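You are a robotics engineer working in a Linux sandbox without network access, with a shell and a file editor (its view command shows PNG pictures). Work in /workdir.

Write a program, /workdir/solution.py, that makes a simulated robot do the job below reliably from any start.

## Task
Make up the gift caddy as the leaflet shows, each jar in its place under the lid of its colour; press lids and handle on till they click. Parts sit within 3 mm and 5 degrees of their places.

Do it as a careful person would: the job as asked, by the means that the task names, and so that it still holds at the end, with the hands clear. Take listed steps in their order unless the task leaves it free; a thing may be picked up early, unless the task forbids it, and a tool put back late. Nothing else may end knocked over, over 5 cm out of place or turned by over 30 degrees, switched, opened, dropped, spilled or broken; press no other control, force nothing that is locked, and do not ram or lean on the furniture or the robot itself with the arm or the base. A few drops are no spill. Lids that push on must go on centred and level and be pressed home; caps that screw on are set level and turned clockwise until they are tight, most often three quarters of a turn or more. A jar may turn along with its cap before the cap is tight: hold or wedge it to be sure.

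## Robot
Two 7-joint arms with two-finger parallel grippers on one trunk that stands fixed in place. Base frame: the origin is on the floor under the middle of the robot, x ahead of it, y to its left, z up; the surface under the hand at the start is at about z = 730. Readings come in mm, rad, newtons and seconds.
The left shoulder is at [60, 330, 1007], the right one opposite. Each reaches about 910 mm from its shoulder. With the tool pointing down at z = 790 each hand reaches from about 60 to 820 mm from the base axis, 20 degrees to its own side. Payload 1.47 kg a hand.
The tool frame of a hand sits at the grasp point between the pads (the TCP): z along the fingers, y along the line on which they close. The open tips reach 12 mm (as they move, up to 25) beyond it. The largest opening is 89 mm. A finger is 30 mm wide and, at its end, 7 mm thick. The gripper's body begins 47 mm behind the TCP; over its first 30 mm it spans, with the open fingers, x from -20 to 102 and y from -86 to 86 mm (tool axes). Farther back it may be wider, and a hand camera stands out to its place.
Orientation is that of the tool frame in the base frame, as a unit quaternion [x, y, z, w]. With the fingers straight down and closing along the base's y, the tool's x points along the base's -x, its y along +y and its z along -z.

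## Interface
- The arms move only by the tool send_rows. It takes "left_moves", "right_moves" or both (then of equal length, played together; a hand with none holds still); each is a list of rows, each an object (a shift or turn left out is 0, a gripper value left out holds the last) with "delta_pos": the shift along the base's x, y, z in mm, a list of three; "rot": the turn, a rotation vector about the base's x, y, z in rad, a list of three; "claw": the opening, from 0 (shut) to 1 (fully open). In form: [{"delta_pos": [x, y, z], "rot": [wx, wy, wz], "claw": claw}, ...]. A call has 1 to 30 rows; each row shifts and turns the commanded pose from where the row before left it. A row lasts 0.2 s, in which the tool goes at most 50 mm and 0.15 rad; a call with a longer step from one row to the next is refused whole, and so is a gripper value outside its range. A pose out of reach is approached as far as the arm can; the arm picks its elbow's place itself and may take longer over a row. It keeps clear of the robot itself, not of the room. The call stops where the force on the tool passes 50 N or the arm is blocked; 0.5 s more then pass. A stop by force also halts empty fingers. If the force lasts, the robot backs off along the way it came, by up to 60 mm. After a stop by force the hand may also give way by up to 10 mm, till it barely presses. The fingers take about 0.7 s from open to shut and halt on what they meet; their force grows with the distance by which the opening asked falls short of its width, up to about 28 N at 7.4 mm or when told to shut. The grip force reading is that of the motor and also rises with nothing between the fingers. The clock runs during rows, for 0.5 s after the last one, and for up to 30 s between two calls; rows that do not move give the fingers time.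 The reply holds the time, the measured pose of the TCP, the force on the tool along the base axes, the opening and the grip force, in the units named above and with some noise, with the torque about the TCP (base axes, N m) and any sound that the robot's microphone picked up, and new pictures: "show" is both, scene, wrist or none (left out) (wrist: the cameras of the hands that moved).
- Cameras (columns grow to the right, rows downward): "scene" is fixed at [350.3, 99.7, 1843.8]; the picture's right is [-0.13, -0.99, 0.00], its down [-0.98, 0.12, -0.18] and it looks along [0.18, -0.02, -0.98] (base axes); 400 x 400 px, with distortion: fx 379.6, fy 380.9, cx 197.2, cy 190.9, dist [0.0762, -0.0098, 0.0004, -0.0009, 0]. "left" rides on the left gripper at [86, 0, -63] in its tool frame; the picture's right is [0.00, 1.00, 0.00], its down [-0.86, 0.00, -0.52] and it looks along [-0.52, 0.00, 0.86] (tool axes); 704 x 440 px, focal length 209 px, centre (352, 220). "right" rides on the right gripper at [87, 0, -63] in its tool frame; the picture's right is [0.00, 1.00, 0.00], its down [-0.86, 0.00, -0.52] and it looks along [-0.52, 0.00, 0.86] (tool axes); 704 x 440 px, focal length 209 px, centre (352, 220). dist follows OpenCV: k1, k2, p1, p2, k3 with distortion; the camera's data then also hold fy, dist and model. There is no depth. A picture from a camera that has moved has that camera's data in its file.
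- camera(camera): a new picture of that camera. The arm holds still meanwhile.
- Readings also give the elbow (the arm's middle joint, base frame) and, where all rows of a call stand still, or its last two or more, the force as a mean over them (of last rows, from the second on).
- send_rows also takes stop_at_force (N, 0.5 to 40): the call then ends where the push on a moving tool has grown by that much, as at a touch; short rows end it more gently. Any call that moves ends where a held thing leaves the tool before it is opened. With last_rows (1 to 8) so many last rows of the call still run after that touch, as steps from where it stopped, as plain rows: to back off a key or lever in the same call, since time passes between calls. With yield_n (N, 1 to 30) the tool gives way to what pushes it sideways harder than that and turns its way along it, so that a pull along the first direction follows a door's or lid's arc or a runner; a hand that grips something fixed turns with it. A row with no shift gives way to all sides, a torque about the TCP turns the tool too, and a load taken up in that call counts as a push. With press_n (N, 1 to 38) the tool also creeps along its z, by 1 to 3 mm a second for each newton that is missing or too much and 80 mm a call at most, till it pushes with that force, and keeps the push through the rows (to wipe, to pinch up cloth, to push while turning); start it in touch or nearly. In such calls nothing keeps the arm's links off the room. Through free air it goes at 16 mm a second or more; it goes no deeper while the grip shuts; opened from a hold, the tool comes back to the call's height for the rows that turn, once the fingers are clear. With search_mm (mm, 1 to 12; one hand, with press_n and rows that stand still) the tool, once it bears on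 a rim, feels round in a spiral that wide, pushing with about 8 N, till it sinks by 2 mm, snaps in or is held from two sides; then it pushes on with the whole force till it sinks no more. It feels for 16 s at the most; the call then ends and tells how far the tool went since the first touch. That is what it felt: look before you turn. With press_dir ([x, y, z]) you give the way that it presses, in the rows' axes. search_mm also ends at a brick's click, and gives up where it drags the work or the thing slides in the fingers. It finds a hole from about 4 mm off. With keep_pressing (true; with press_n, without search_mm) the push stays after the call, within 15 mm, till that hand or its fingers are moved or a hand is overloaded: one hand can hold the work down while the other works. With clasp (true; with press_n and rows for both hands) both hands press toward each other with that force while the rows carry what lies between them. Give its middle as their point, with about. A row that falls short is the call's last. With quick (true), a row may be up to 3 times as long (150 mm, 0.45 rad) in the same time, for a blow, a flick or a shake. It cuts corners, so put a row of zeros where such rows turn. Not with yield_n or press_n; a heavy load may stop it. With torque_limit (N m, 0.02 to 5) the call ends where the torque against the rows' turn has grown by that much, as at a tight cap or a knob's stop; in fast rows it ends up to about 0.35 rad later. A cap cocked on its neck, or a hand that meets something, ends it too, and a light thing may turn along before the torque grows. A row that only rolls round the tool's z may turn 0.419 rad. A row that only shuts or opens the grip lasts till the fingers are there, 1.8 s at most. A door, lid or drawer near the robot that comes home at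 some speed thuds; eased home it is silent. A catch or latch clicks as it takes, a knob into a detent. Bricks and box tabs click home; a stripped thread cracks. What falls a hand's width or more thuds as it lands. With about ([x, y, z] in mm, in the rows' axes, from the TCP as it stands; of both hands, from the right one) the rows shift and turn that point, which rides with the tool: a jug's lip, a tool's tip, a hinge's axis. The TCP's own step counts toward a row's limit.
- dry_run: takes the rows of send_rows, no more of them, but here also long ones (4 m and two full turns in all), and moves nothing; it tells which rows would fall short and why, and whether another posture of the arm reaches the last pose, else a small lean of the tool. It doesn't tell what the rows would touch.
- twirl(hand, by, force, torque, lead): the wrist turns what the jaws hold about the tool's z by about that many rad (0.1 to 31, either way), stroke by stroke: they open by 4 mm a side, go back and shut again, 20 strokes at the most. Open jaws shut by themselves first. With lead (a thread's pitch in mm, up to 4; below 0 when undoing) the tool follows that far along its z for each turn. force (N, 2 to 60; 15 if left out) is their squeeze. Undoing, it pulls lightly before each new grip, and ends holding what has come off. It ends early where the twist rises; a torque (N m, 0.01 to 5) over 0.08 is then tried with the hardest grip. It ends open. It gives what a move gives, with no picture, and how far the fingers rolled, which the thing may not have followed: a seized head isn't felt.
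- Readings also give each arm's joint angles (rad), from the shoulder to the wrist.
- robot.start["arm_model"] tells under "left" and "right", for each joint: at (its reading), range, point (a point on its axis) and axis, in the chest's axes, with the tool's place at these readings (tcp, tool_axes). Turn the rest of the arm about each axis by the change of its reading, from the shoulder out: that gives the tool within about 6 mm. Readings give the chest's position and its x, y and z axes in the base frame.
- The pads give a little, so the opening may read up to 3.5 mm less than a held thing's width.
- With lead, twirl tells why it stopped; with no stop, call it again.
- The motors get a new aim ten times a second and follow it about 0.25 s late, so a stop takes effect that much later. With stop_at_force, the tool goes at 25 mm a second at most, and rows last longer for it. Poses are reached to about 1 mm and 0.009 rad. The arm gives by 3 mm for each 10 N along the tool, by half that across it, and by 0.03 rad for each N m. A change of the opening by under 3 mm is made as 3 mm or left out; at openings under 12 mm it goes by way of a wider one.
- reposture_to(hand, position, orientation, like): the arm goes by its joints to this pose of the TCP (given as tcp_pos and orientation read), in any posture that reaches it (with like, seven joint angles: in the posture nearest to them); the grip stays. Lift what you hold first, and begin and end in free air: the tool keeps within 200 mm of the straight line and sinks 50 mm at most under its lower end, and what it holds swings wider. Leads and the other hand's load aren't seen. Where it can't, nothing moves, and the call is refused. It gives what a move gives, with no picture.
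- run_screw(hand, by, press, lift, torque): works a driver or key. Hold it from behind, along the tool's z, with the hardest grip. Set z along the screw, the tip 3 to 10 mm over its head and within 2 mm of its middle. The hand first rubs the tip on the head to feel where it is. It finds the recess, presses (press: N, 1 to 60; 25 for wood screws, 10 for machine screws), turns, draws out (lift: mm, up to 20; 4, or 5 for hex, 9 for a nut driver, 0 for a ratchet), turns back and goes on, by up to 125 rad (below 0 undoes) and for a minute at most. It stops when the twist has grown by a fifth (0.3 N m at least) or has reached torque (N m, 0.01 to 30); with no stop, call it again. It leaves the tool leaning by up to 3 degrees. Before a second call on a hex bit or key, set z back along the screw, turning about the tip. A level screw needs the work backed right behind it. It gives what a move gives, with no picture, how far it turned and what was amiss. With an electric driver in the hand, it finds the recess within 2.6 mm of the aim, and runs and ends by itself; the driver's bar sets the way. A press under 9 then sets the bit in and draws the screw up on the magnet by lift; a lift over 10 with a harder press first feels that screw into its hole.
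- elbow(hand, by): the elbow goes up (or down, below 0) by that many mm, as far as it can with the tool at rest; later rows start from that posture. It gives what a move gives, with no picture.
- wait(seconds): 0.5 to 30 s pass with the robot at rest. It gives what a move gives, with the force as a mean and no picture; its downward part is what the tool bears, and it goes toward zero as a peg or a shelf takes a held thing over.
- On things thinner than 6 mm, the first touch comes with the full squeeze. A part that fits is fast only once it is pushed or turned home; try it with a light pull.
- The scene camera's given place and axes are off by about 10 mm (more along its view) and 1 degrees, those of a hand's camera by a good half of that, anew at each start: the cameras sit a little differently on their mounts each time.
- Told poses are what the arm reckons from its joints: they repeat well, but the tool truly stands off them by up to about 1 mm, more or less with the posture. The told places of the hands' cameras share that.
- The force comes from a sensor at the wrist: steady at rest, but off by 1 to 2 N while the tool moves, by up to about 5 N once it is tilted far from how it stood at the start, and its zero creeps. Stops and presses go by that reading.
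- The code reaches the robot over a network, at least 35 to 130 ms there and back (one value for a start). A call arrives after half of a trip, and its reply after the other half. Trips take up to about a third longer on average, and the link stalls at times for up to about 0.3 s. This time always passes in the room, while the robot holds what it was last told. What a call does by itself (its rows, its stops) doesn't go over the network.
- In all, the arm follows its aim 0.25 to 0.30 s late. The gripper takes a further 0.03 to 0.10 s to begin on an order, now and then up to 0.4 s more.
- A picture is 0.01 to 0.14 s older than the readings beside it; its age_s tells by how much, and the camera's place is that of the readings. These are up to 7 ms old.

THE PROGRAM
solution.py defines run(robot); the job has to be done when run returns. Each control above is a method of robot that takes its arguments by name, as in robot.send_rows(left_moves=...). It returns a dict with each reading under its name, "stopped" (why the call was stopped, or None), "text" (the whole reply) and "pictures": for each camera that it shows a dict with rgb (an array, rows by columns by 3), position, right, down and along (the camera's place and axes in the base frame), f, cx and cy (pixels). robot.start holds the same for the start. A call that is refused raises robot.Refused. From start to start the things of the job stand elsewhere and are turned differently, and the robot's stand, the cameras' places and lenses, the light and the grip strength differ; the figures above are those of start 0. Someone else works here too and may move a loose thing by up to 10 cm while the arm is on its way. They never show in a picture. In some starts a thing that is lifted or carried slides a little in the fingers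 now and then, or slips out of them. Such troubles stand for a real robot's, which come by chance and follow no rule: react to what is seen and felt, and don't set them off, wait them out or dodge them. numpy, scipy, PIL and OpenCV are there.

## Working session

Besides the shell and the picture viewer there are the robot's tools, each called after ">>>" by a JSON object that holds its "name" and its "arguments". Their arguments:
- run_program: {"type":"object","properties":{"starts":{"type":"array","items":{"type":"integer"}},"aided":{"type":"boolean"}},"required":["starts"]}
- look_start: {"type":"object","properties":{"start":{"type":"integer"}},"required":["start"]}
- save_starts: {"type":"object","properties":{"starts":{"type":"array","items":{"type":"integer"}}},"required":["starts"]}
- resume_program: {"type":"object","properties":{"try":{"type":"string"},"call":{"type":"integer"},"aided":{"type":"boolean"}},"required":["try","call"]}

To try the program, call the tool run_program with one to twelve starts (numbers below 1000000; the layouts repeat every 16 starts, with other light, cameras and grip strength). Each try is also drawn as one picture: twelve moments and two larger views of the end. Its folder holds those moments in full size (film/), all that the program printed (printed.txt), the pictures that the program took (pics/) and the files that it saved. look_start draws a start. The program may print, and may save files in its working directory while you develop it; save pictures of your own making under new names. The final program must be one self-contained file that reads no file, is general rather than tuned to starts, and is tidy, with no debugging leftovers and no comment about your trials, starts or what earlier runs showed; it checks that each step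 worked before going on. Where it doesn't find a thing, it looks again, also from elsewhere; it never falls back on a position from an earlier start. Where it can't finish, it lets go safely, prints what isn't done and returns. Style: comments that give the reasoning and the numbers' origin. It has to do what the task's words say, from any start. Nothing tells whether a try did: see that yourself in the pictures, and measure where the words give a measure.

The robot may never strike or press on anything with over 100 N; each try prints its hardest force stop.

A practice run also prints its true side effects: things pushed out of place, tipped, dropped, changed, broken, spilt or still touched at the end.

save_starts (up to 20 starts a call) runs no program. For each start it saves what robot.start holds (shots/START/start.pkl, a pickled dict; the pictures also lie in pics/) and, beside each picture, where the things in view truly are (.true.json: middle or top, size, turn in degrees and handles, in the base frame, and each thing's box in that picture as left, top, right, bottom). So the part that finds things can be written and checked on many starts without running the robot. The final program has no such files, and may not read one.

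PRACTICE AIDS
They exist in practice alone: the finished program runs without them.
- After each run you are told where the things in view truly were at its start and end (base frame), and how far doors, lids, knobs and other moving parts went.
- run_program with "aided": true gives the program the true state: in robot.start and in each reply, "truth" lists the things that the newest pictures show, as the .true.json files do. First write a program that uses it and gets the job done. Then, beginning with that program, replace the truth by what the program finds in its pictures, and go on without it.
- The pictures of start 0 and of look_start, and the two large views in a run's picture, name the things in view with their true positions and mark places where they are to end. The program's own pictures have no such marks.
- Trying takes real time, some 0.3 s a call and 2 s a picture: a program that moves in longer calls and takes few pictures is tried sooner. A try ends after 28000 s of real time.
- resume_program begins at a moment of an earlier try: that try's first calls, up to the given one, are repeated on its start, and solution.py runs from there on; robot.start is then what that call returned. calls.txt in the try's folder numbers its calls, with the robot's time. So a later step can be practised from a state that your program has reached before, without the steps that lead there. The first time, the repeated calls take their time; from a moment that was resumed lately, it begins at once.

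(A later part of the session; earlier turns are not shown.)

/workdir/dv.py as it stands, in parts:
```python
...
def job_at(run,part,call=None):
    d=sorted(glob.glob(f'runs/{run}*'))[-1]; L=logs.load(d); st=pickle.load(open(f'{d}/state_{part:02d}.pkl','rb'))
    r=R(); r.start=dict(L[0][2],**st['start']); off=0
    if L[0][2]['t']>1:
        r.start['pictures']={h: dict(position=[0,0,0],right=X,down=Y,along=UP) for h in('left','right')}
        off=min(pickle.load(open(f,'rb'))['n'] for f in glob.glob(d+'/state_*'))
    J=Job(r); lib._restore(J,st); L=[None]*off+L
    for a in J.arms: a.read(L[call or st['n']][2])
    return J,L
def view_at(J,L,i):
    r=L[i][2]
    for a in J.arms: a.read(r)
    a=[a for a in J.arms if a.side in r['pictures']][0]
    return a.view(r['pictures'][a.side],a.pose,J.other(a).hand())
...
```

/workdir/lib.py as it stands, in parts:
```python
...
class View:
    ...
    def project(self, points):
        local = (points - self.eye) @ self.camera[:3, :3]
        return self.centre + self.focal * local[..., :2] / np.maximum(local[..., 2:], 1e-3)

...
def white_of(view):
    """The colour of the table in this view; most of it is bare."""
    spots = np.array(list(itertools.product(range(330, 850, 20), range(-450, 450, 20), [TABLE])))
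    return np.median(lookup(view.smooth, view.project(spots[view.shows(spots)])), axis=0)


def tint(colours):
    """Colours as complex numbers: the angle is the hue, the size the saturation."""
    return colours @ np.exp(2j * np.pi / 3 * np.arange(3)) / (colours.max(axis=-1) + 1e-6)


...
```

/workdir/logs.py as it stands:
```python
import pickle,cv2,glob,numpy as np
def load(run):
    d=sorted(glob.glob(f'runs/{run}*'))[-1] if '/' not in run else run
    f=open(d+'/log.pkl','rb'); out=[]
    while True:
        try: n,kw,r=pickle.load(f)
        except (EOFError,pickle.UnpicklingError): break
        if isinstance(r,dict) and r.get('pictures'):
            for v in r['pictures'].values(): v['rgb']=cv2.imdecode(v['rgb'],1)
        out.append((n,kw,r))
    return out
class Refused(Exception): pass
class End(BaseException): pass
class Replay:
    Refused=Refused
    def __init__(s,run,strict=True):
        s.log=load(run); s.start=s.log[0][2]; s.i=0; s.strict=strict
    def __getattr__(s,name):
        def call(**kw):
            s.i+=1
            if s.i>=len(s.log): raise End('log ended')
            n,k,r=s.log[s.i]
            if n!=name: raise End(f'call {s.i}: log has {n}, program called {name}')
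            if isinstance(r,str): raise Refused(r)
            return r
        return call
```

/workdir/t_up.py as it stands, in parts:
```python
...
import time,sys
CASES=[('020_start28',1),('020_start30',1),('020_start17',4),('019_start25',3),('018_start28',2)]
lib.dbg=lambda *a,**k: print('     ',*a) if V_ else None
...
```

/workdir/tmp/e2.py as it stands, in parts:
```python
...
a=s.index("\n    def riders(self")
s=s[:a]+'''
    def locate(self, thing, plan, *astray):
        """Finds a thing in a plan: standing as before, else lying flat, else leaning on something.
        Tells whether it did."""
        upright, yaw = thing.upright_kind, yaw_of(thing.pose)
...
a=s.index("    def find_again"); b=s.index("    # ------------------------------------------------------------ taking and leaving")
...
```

>>> {"name": "run_program", "arguments": {"starts": [28,30,19,21], "aided": true}}

```text
start 28: the program ran to its end; ended at 150 s after 62 calls; force stops 0; side effects: none; picture: runs/021_start28/film.png
truly, at the start (base frame, mm): gift caddy middle [733.0, 85.0, 753.0], turned -96.0 degrees; long divider middle [590.0, 80.0, 754.0], turned -90.0 degrees; short divider middle [510.0, 80.0, 754.0], turned -90.0 degrees; short divider middle [550.0, 80.0, 754.0], turned -90.0 degrees; red cracker jar middle [712.0, 303.0, 765.0], turned -167.0 degrees; yellow cracker jar middle [450.0, 312.0, 765.0], turned -145.0 degrees; green cracker jar middle [784.0, 411.0, 765.0], turned 126.0 degrees; pink cracker jar middle [530.0, 210.0, 765.0], turned 67.0 degrees; blue cracker jar middle [574.0, 298.0, 765.0], turned -85.0 degrees; orange cracker jar middle [621.0, 405.0, 765.0], turned -119.0 degrees; gift card middle [810.0, 325.0, 768.0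], turned -90.0 degrees; red jar lid middle [372.0, 31.0, 737.0], turned 52.0 degrees; yellow jar lid middle [737.0, -133.0, 737.0], turned 112.0 degrees; green jar lid middle [563.0, -89.0, 737.0], turned -108.0 degrees; pink jar lid middle [433.0, -116.0, 737.0], turned -53.0 degrees; blue jar lid middle [645.0, -146.0, 737.0], turned -91.0 degrees
truly, at the end (base frame, mm): gift caddy middle [733.0, 85.0, 753.0], turned -96.0 degrees; long divider middle [594.0, 79.0, 766.0], turned -90.0 degrees; short divider middle [510.0, 80.0, 754.0], turned -90.0 degrees; short divider middle [550.0, 80.0, 754.0], turned -90.0 degrees; red cracker jar middle [712.0, 303.0, 765.0], turned -167.0 degrees; yellow cracker jar middle [450.0, 312.0, 765.0], turned -145.0 degrees; green cracker jar middle [784.0, 411.0, 765.0], turned 126.0 degrees; pink cracker jar middle [530.0, 210.0, 765.0], turned 67.0 degrees; blue cracker jar middle [574.0, 298.0, 765.0], turned -85.0 degrees; orange cracker jar middle [621.0, 405.0, 765.0], turned -119.0 degrees; gift card middle [810.0, 325.0, 768.0], turned -90.0 degrees; red jar lid middle [372.0, 31.0, 737.0], turned 52.0 degrees; yellow jar lid middle [431.0, 121.0, 737.0], turned 142.0 degrees; green jar lid middle [563.0, -89.0, 737.0], turned -108.0 degrees; pink jar lid middle [433.0, -116.0, 737.0], turned -53.0 degrees; blue jar lid middle [645.0, -146.0, 737.0], turned -91.0 degrees
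42 t98    DROPPED long divider 3 0.0
42 t98 TROUBLE the long divider slipped out of the fingers
42 t98 find again long divider
60 t147 TROUBLE no hand can set the long divider upright
Stopped: no hand can set the long divider upright. Not in place: long divider, first short divider, second short divider, red jar, yellow jar, green jar, pink jar, blue jar, orange jar, red lid, yellow lid, green lid, pink lid, blue lid, orange lid, card, handle.
62 t150 cpu 35

start 30: the program ran to its end; ended at 334 s after 117 calls; force stops 0; side effects: none; picture: runs/021_start30/film.png
truly, at the start (base frame, mm): gift caddy middle [733.0, 122.0, 753.0], turned -105.0 degrees; long divider middle [590.0, 80.0, 754.0], turned -90.0 degrees; short divider middle [510.0, 80.0, 754.0], turned -90.0 degrees; short divider middle [550.0, 80.0, 754.0], turned -90.0 degrees; red cracker jar middle [573.0, 292.0, 765.0], turned 87.0 degrees; yellow cracker jar middle [536.0, 431.0, 765.0], turned -161.0 degrees; green cracker jar middle [754.0, 421.0, 765.0], turned 136.0 degrees; pink cracker jar middle [411.0, 224.0, 765.0], turned 113.0 degrees; blue cracker jar middle [656.0, 367.0, 765.0], turned 68.0 degrees; orange cracker jar middle [445.0, 325.0, 765.0], turned 159.0 degrees; gift card middle [810.0, 325.0, 768.0], turned -90.0 degrees; red jar lid middle [396.0, -126.0, 737.0], turned -172.0 degrees; yellow jar lid middle [721.0, -210.0, 737.0], turned -84.0 degrees; green jar lid middle [426.0, 43.0, 737.0], turned 0.0 degrees; pink jar lid middle [781.0, -111.0, 737.0], turned -133.0 degrees; blue jar lid middle [885.0, -198.0, 737.0], turned -55.0 degrees
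truly, at the end (base frame, mm): gift caddy middle [733.0, 122.0, 753.0], turned -105.0 degrees; long divider middle [735.0, 114.0, 776.0], turned -105.0 degrees; short divider middle [482.0, 78.0, 740.0], turned -90.0 degrees; short divider middle [627.0, 67.0, 749.0], turned -100.0 degrees; red cracker jar middle [573.0, 292.0, 765.0], turned 87.0 degrees; yellow cracker jar middle [536.0, 431.0, 765.0], turned -161.0 degrees; green cracker jar middle [754.0, 421.0, 765.0], turned 136.0 degrees; pink cracker jar middle [411.0, 224.0, 765.0], turned 113.0 degrees; blue cracker jar middle [656.0, 367.0, 765.0], turned 68.0 degrees; orange cracker jar middle [445.0, 325.0, 765.0], turned 159.0 degrees; gift card middle [810.0, 325.0, 768.0], turned -90.0 degrees; red jar lid middle [396.0, -126.0, 737.0], turned -172.0 degrees; yellow jar lid middle [721.0, -210.0, 737.0], turned -84.0 degrees; green jar lid middle [426.0, 43.0, 737.0], turned 0.0 degrees; pink jar lid middle [781.0, -111.0, 737.0], turned -133.0 degrees; blue jar lid middle [885.0, -198.0, 737.0], turned -55.0 degrees
43 t98    DROPPED long divider 6 0.0
43 t98 TROUBLE the long divider slipped out of the fingers
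43 t98 find again long divider
54 t149 TROUBLE the long divider has been moved
54 t149 find again long divider
92 t249    DROPPED first short divider 6 0.0
92 t249 TROUBLE the first short divider slipped out of the fingers
92 t249 find again first short divider
108 t307    DROPPED second short divider 3 0.0
108 t307 TROUBLE the second short divider slipped out of the fingers
108 t307 find again second short divider
115 t321 TROUBLE no hand can set the first short divider upright
Stopped: no hand can set the first short divider upright. Not in place: first short divider, second short divider, red jar, yellow jar, green jar, pink jar, blue jar, orange jar, red lid, yellow lid, green lid, pink lid, blue lid, orange lid, card, handle.
117 t334 cpu 204

start 19: the program ran to its end; ended at 191 s after 74 calls; force stops 0; side effects: none; picture: runs/021_start19/film.png
truly, at the start (base frame, mm): gift caddy middle [713.0, 96.0, 753.0], turned -91.0 degrees; long divider middle [590.0, 80.0, 754.0], turned -90.0 degrees; short divider middle [510.0, 80.0, 754.0], turned -90.0 degrees; short divider middle [550.0, 80.0, 754.0], turned -90.0 degrees; red cracker jar middle [891.0, 326.0, 765.0], turned 104.0 degrees; yellow cracker jar middle [447.0, 117.0, 765.0], turned -30.0 degrees; green cracker jar middle [578.0, 252.0, 765.0], turned -165.0 degrees; pink cracker jar middle [475.0, 241.0, 765.0], turned -175.0 degrees; blue cracker jar middle [713.0, 400.0, 765.0], turned -92.0 degrees; orange cracker jar middle [486.0, 381.0, 765.0], turned -46.0 degrees; gift card middle [810.0, 325.0, 768.0], turned -90.0 degrees; red jar lid middle [353.0, -148.0, 737.0], turned 5.0 degrees; yellow jar lid middle [455.0, -99.0, 737.0], turned -161.0 degrees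; green jar lid middle [428.0, 24.0, 737.0], turned -127.0 degrees; pink jar lid middle [640.0, -353.0, 737.0], turned -21.0 degrees; blue jar lid middle [614.0, -119.0, 737.0], turned -86.0 degrees
truly, at the end (base frame, mm): gift caddy middle [713.0, 96.0, 753.0], turned -91.0 degrees; long divider middle [622.0, 82.0, 744.0], turned -90.0 degrees; short divider middle [510.0, 80.0, 754.0], turned -90.0 degrees; short divider middle [550.0, 80.0, 754.0], turned -90.0 degrees; red cracker jar middle [891.0, 326.0, 765.0], turned 104.0 degrees; yellow cracker jar middle [447.0, 117.0, 765.0], turned -30.0 degrees; green cracker jar middle [580.0, 330.0, 765.0], turned -165.0 degrees; pink cracker jar middle [475.0, 241.0, 765.0], turned -175.0 degrees; blue cracker jar middle [713.0, 400.0, 765.0], turned -92.0 degrees; orange cracker jar middle [486.0, 381.0, 765.0], turned -46.0 degrees; gift card middle [810.0, 325.0, 768.0], turned -90.0 degrees; red jar lid middle [353.0, -148.0, 737.0], turned 5.0 degrees; yellow jar lid middle [455.0, -99.0, 737.0], turned -161.0 degrees; green jar lid middle [428.0, 24.0, 737.0], turned -127.0 degrees; pink jar lid middle [640.0, -353.0, 737.0], turned -21.0 degrees; blue jar lid middle [670.0, -150.0, 737.0], turned -86.0 degrees
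43 t103    DROPPED long divider 3 0.0
43 t103 TROUBLE the long divider slipped out of the fingers
43 t103 find again long divider
72 t188 TROUBLE no hand can set the long divider upright
Stopped: no hand can set the long divider upright. Not in place: long divider, first short divider, second short divider, red jar, yellow jar, green jar, pink jar, blue jar, orange jar, red lid, yellow lid, green lid, pink lid, blue lid, orange lid, card, handle.
74 t191 cpu 54

start 21: the program ran to its end; ended at 375 s after 154 calls; force stops 0; side effects: none; picture: runs/021_start21/film.png
truly, at the start (base frame, mm): gift caddy middle [716.0, 76.0, 753.0], turned -89.0 degrees; long divider middle [590.0, 80.0, 754.0], turned -90.0 degrees; short divider middle [510.0, 80.0, 754.0], turned -90.0 degrees; short divider middle [550.0, 80.0, 754.0], turned -90.0 degrees; red cracker jar middle [858.0, 431.0, 765.0], turned -74.0 degrees; yellow cracker jar middle [725.0, 421.0, 765.0], turned -144.0 degrees; green cracker jar middle [386.0, 355.0, 765.0], turned -164.0 degrees; pink cracker jar middle [629.0, 298.0, 765.0], turned -15.0 degrees; blue cracker jar middle [539.0, 262.0, 765.0], turned 118.0 degrees; orange cracker jar middle [520.0, 437.0, 765.0], turned -63.0 degrees; gift card middle [810.0, 325.0, 768.0], turned -90.0 degrees; red jar lid middle [408.0, -163.0, 737.0], turned -160.0 degrees; yellow jar lid middle [433.0, 27.0, 737.0], turned 90.0 degrees; green jar lid middle [694.0, -107.0, 737.0], turned 178.0 degrees; pink jar lid middle [592.0, -122.0, 737.0], turned -103.0 degrees; blue jar lid middle [874.0, -142.0, 737.0], turned 26.0 degrees
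truly, at the end (base frame, mm): gift caddy middle [706.0, 80.0, 753.0], turned -89.0 degrees; long divider middle [711.0, 80.0, 756.0], turned -89.0 degrees; short divider middle [482.0, 69.0, 740.0], turned -90.0 degrees; short divider middle [710.0, 116.0, 756.0], turned -180.0 degrees; red cracker jar middle [858.0, 431.0, 765.0], turned -74.0 degrees; yellow cracker jar middle [725.0, 421.0, 765.0], turned -144.0 degrees; green cracker jar middle [386.0, 355.0, 765.0], turned -164.0 degrees; pink cracker jar middle [629.0, 298.0, 765.0], turned -15.0 degrees; blue cracker jar middle [539.0, 262.0, 765.0], turned 118.0 degrees; orange cracker jar middle [520.0, 437.0, 765.0], turned -63.0 degrees; gift card middle [810.0, 325.0, 768.0], turned -90.0 degrees; red jar lid middle [408.0, -163.0, 737.0], turned -160.0 degrees; yellow jar lid middle [490.0, -209.0, 737.0], turned 91.0 degrees; green jar lid middle [694.0, -107.0, 737.0], turned 178.0 degrees; pink jar lid middle [592.0, -122.0, 737.0], turned -103.0 degrees; blue jar lid middle [874.0, -142.0, 737.0], turned 26.0 degrees
43 t97    DROPPED long divider 5 0.0
43 t97 TROUBLE the long divider slipped out of the fingers
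43 t97 find again long divider
79 t196    DROPPED first short divider 4 0.0
79 t196 TROUBLE the first short divider slipped out of the fingers
79 t196 find again first short divider
133 t312    DROPPED second short divider 3 0.0
133 t312 TROUBLE the second short divider slipped out of the fingers
133 t312 find again second short divider
151 t371 TROUBLE no hand can set the second short divider upright
Stopped: no hand can set the second short divider upright. Not in place: second short divider, red jar, yellow jar, green jar, pink jar, blue jar, orange jar, red lid, yellow lid, green lid, pink lid, blue lid, orange lid, card, handle.
154 t374 cpu 121
```

```bash
cd /workdir && for s in 28 30 19 21; do echo == $s; sed -n '/DROPPED/,$p' runs/021_start$s/dbg.txt | grep -v "fit caddy\|entered\|flush\|level\|slipped\|held" | awk '/candidate/{c=$0;n++;next} {if(n){print c " (" n ")";n=0}; print}' | cut -c1-150; done
```

```text
== 28
 42    98    DROPPED long divider 3 0.0
 42    98 find again long divider
 49   112   candidate long divider [ 790.    80.4  756.6] [-0.8  0.1 -0.6] 0.71  ERR [180.7   3.  -22.2] (4)
 49   112 long divider: right cost 21.6 tilt 46 x -13 yaw 0 -> 84 [ 0.7 -0.1  0.1  2.3 -1.1  0.6  1.7]
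 49   112 long divider: left cost 18.5 tilt 24 x -4 yaw 0 -> -96 [-0.  -0.   0.8  2.1 -0.4  0.8  1. ]
 49   112 yellow lid: right cost 10.5 tilt 8 x -0 yaw 15 -> 45 [ 0.3  0.9 -0.   1.2 -0.   0.9  0. ]
 53   131   fit yellow lid: 0.80 [ 0.1  0.5  0. ] [ 0.  0.  0.]  ERR [-0.6  1.   0. ]
 55   136   gripped 57.6 [ 0.4  0.  -0.1] [-0.1  0.2 -0.1]
 57   143   lowered [ 0.9  0.6 -0.3] [-0.5 -1.1  3.2] False
 60   147   fit yellow lid: 0.83 [-0.3  0.2  0. ] [ 0.  0. -0.]  ERR [-0.4 -0.2  0. ]
 60   147 TROUBLE no hand can set the long divider upright
 62   150 cpu 35
== 30
 43    98    DROPPED long divider 6 0.0
 43    98 find again long divider
 50   112   candidate long divider [ 696.7   90.1  764.2] [-0.2  0.3  0.9] 0.5  ERR [ 2.6 -0.1  2.9] (6)
 50   112 long divider: left cost 16.9 tilt 10 x 0 yaw -97 -> -105 [ 0.3  0.7  0.   1.4  0.1  0.8 -1.4]
 54   149   fit long divider: 0.31 [-5.9 -4.6  0. ] [-0.  -0.  -1.9]  ERR [  9.5  -7.8 -17. ]
 54   149 TROUBLE the long divider has been moved
 54   149 find again long divider
 62   164   candidate long divider [ 691.5   96.8  734. ] [ 0.  0.  1.] 0.5  ERR [  1.5   0.8 -26. ] (1)
 62   164 long divider: left cost 18.0 tilt 0 x 0 yaw -99 -> -105 [ 0.4  0.9  0.   1.2 -0.   1.1 -1.4]
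 66   201   fit long divider: 0.61 [-1.1  1.1  0. ] [ 0.   0.  -0.7]  ERR [  0.4   1.8 -26. ]
 68   205   gripped 3.4 [ 0.3  0.  -0.6] [ 0.   0.4  0.7]
 73   214   in hand 2 0.16 0.28 SLID [  0.1   0.4 -12.4]  ERR [ -0.4   0.9 -26.2]
 78   226   lowered [ 0.8 -0.5 -2.1] [-0.3  0.   0.2] False
 82   231   fit long divider: 0.38 [ 0.8 -0.  -0.2] [ 0.3  1.3  0. ]  ERR [  2.1   6.4 -20.2]
 82   231 first short divider: left cost 14.4 tilt 0 x -26 yaw -90 -> -15 [ 0.4  0.4  0.   1.9 -0.   0.8 -1.1]
 86   240   fit first short divider: 0.72 [-0.3 -0.9  0. ] [ 0.   0.  -0.5]  ERR [-1.4 -0.6  0. ]
 88   243   gripped 4.2 [-0.   0.  -1.1] [-0.3 -0.1  0.2]
 92   249    DROPPED first short divider 6 0.0
 92   249 find again first short divider
 99   262   candidate first short divider [ 606.1   72.2  746.1] [ 1.  -0.3 -0. ] 0.44  ERR [-1.7 -0.2 -3.1] (32)
 99   262 first short divider: left cost 10.9 tilt 0 x -26 yaw 0 -> -15 [ 0.7  0.1  0.   1.8  0.   1.2  0.7]
 99   262 second short divider: left cost 14.7 tilt 0 x -26 yaw -90 -> -15 [ 0.5  0.3  0.   2.1 -0.   0.7 -1.1]
102   299   fit second short divider: 0.74 [-0.2 -0.3  0. ] [ 0.   0.  -0.3]  ERR [-1.3  0.   0. ]
104   302   gripped 4.2 [-0.4 -0.   0.2] [-0.4 -0.1  0.1]
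108   307    DROPPED second short divider 3 0.0
108   307 find again second short divider
115   321   candidate second short divider [ 499.8   77.5  747.8] [-0.9  0.  -0.4] 0.78  ERR [-0.8 -0.3  0.3] (6)
115   321 first short divider: left cost 10.9 tilt 0 x -26 yaw 0 -> -15 [ 0.7  0.1  0.   1.8  0.   1.2  0.7]
115   321 TROUBLE no hand can set the first short divider upright
117   334 cpu 204
== 19
 43   103    DROPPED long divider 3 0.0
 43   103 find again long divider
 50   117   candidate long divider [ 606.5  153.   734.3] [ 0.9 -0.   0.5] 0.47  ERR [  1.7  70.8   0.5] (5)
 50   117 long divider: right cost 21.6 tilt 46 x -13 yaw 0 -> 89 [ 0.7 -0.1  0.1  2.3 -1.1  0.6  1.7]
 50   117 long divider: left cost 13.7 tilt 0 x 0 yaw 0 -> -91 [ 0.7  0.2  0.   1.7 -0.   1.2  0.7]
 50   117 green jar: left cost 10.7 tilt 0 x 0 yaw -15 -> -15 [ 0.1  0.3  0.   2.  -0.   0.8 -0.1]
 50   117 green jar: left cost 10.6 tilt 0 x 0 yaw 0 -> 0 [ 0.1  0.3  0.   2.  -0.   0.8  0.1]
 50   117 green jar: left cost 10.5 tilt 0 x 0 yaw 0 -> 0 [ 0.1  0.3  0.   2.  -0.   0.8  0.1]
 53   138   fit green jar: 0.63 [ 0.3 -0.2  0. ] [ 0.  0.  0.]  ERR [ 1.2 -0.2  0. ]
 55   143   gripped 53.6 [-0.2  0.  -0. ] [-0.1  0.   0.1]
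 57   148   lowered [ 0.4  0.   0.3] [-0.3 -0.1  1.9] False
 60   152   fit green jar: 0.64 [-0.1 -0.1  0. ] [ 0.  0. -0.]  ERR [ 0.3 -0.1  0. ]
 60   152 blue lid: right cost 8.2 tilt 0 x 0 yaw 30 -> 30 [ 0.4  0.6 -0.   1.7  0.   0.8 -0.2]
 60   152 blue lid: right cost 8.3 tilt 0 x 0 yaw 15 -> 15 [ 0.4  0.6 -0.   1.7  0.   0.8  0.1]
 60   152 blue lid: right cost 8.3 tilt 0 x 0 yaw 15 -> 15 [ 0.4  0.6 -0.   1.7  0.   0.8  0.1]
 60   152 blue lid: right cost 8.2 tilt 0 x 0 yaw 15 -> 15 [ 0.4  0.6 -0.   1.7  0.   0.8  0.1]
 60   152 blue lid: right cost 8.2 tilt 0 x 0 yaw 15 -> 15 [ 0.4  0.6 -0.   1.7  0.   0.8  0.1]
 65   175   fit blue lid: 0.85 [-0.   1.3  0. ] [ 0.  0.  0.]  ERR [ 0.3 -0.2  0. ]
 67   180   gripped 56.8 [ 0.4  0.   0.4] [ 0.3  0.  -0.1]
 69   185   lowered [-0.1  0.2 -0.2] [ 0.6  0.1  0.7] False
 72   188   fit blue lid: 0.84 [ 0.2  0.3  0. ] [ 0.  0. -0.]  ERR [ 0.1  0.5  0. ]
 72   188 TROUBLE no hand can set the long divider upright
 74   191 cpu 54
== 21
 43    97    DROPPED long divider 5 0.0
 43    97 find again long divider
 50   111   candidate long divider [ 673.7   77.5  760.2] [-0.1 -0.1  1. ] 0.7  ERR [ 3.3 -0.2  0.9] (13)
 50   111 long divider: left cost 18.1 tilt 8 x -59 yaw -90 -> -89 [ 0.3  0.6  0.   1.6  0.   0.8 -1.3]
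 53   147   fit long divider: 0.88 [ 0.2 -0.9  0. ] [-0.   0.  -0.2]  ERR [ 3.5 -1.1  0.9]
 55   151   gripped 4.0 [ 0.  -0.  -0.5] [-1.4  0.6  0.3]
 60   162   in hand 2 0.82 0.83  [-0.   0.9 -1.5]  ERR [ 0.3 -1.2  1.2]
 65   174   lowered [ 0.4  0.7 -0.4] [ 0.6 -0.4  1.9] False
 69   178   fit long divider: 0.90 [ 0.2 -0.1 -0.6] [-0.   0.4 -0. ]  ERR [-0.7  1.  -0.6]
 69   178 first short divider: left cost 13.2 tilt 0 x -26 yaw -90 -> -0 [ 0.4  0.4 -0.   1.9  0.   0.8 -1.1]
 73   186   fit first short divider: 0.95 [ 0.7 -0.3  0. ] [ 0.   0.   0.1]  ERR [ 0.2 -0.7  0. ]
 75   190   gripped 4.0 [-0.5 -0.  -0.4] [ 0.2  0.4  0.3]
 79   196    DROPPED first short divider 4 0.0
 79   196 find again first short divider
 86   209   candidate first short divider [ 562.2   67.6  747.7] [ 1.   0.1  0. ] 0.75  ERR [ 0.1 -0.6 -0.3] (1)
 86   209 first short divider: right cost 17.7 tilt 36 x -35 yaw 0 -> -0 [ 0.8 -0.1  0.   2.3 -0.8  0.7  1.4]
 86   209 first short divider: left cost 9.5 tilt 0 x -26 yaw 0 -> -0 [ 0.7  0.1 -0.   1.8  0.   1.2  0.7]
 86   209 first short divider: left cost 16.8 tilt 0 x 20 yaw -85 -> -30 [ 0.4  0.5 -0.   1.8  0.   0.8 -1. ]
 89   221   fit first short divider: 0.76 [-0.2  0.1  0. ] [ 0.   0.   0.1]  ERR [-0.1 -0.4 -0.3]
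 91   225   gripped 40.0 [-0.3  0.  -2.9] [ 0.   0.1  0.3]
 96   236   fit first short divider: 0.77 [-0.4  0.1 -0.2] [ 0.5  0.2  0.4]  ERR [-0.5 -0.  -0.1]
 96   236 first short divider: right cost 23.5 tilt 24 x -30 yaw 151 -> -0 [ 0.6  0.6  0.   1.1  0.4  1.6 -2.1]
100   242   fit first short divider: 0.87 [ 0.2 -0.1  0. ] [-0.  -0.   0.1]  ERR [-0.4 -0.2 -0.1]
106   261   gripped 4.0 [ 0.   0.  -0.2] [-1.5 -1.8  0.6]
112   274   in hand 2 0.84 0.84  [ 0.7 -0.  -0.2]  ERR [-1.1  0.1 -0.3]
117   287   lowered [-1.   0.4 -0.5] [-0.1  1.7  1.3] False
121   292   fit first short divider: 0.90 [-1.4 -0.4 -0.9] [ 0.1 -0.2  0. ]  ERR [-2.  -0.2 -0.9]
121   292 second short divider: left cost 15.6 tilt 0 x -26 yaw -90 -> 1 [ 0.5  0.3 -0.   2.1  0.   0.7 -1.1]
127   302   fit second short divider: 0.92 [ 0.8 -0.4  0. ] [ 0.  0. -0.]  ERR [ 0.3 -1.   0. ]
129   306   gripped 4.0 [-0.3  0.  -0.8] [ 0.1  0.   0.1]
133   312    DROPPED second short divider 3 0.0
133   312 find again second short divider
140   326   candidate second short divider [ 500.4   68.9  746.2] [-0.9 -0.  -0.3] 0.8  ERR [-0.4 -0.2 -0.7] (4)
140   326 second short divider: right cost 15.0 tilt 12 x -27 yaw 0 -> 1 [ 0.9  0.  -0.1  2.  -0.2  1.   0.8]
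140   326 second short divider: left cost 11.9 tilt 0 x -26 yaw 0 -> 1 [ 0.7  0.1 -0.   1.8  0.   1.2  0.7]
140   326 yellow lid: right cost 9.0 tilt 0 x 0 yaw 15 -> 45 [ 0.8  0.4 -0.   2.   0.   0.7  0.5]
140   326 yellow lid: right cost 9.1 tilt 0 x 0 yaw 15 -> 45 [ 0.8  0.4 -0.   2.   0.   0.7  0.5]
140   326 yellow lid: right cost 9.0 tilt 0 x 0 yaw 15 -> 45 [ 0.8  0.4 -0.   2.   0.   0.7  0.5]
140   326 yellow lid: right cost 8.8 tilt 0 x 0 yaw 15 -> 30 [ 0.8  0.4 -0.   2.   0.   0.7  0.5]
140   326 yellow lid: left cost 9.1 tilt 0 x 0 yaw 0 -> -15 [ 0.7  0.3 -0.   2.2  0.   0.6  0.7]
140   326 yellow lid: right cost 9.1 tilt 0 x 0 yaw 15 -> 60 [ 0.8  0.4 -0.   2.   0.   0.7  0.5]
140   326 yellow lid: left cost 9.0 tilt 0 x 0 yaw 0 -> -15 [ 0.7  0.3 -0.   2.2  0.   0.6  0.7]
140   326 yellow lid: right cost 8.7 tilt 0 x 0 yaw 15 -> 15 [ 0.8  0.4 -0.   2.   0.   0.7  0.5]
144   357   fit yellow lid: 0.89 [ 0.5 -0.2  0. ] [ 0.  0.  0.]  ERR [ 0.   0.4  0. ]
146   362   gripped 57.2 [-0.2 -0.   0.1] [-0.2  0.3  0. ]
148   368   lowered [ 0.2  0.5 -0.2] [-0.2  0.1  1.4] False
151   371   fit yellow lid: 0.87 [-0.3  0.   0. ] [ 0.  0. -0.]  ERR [-0.1 -0.4  0. ]
151   371 TROUBLE no hand can set the second short divider upright
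154   374 cpu 121
```

```bash
cd /workdir && cat > cases.py <<'E'
from dv import *
# run, part, calls, true centre
CASES=[('020_start28',1,(63,65,67),(596,87,748)),('020_start30',1,(66,68,70),(533,79,748)),('020_start17',4,(121,123),(691,377,757)),
       ('019_start25',3,(115,117,119),(396,129,757)),('018_start28',2,(83,85),(479,79,734)),
       ('021_start28',0,49,(594,79,766)),('021_start30',0,50,(690,96,780)),('021_start30',0,62,(690,96,780)),('021_start30',1,99,(627,67,749)),
       ('021_start19',0,50,(622,82,744)),('021_start21',0,50,(668,76,779)),('021_start21',1,86,(582,70,748)),('021_start21',2,140,(482,69,740))]
def case(k):
    run,part,calls,c=CASES[k]; J,L=job_at(run,part)
    if isinstance(calls,int): calls=[i for i in range(calls-5,calls+1) if isinstance(L[i][2],dict) and L[i][2].get('pictures')][-3:]
    V=[view_at(J,L,i) for i in calls]; th=J.parts[part]; th.origin=th.pose
    key='long' if part==0 else 'short' if part<3 else th.colour+(' cracker' if part<9 else ' jar lid') if part<15 else th.name
    tr=[t for t in L[calls[-1]][2]['truth'] if key in t['name']]
    if tr: c=min(tr,key=lambda t:np.linalg.norm(np.subtract(t['centre'],c)))['centre']
    return J,V,th,np.array(c,float)
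E
cat > t_tmp.py <<'E'
from cases import *
ims=[]
for k in (5,6,8,9):
    J,V,th,c=case(k); row=[]
    for j,v in enumerate(V):
        p=v.project(c[None])[0]; x0,y0=int(np.clip(p[0]-130,0,704-260)),int(np.clip(p[1]-100,0,440-200))
        im=v.rgb[y0:y0+200,x0:x0+260]; row.append(im)
        if j!=1:
            col=cv2.GaussianBlur(v.smooth,(0,0),0.8)/white_of(v); t=tint(col); h=np.degrees(np.angle(t))
            m=np.clip((h-22)/16,0,1)*(abs(t)>0.12)*(h<70)
            row.append(np.repeat((m*255).astype(np.uint8)[y0:y0+200,x0:x0+260,None],3,2))
    ims.append(np.hstack(row))
cv2.imwrite('v/a.png',np.vstack(ims)[:,:,::-1])
E
python t_tmp.py
```

```text
(no output)
```

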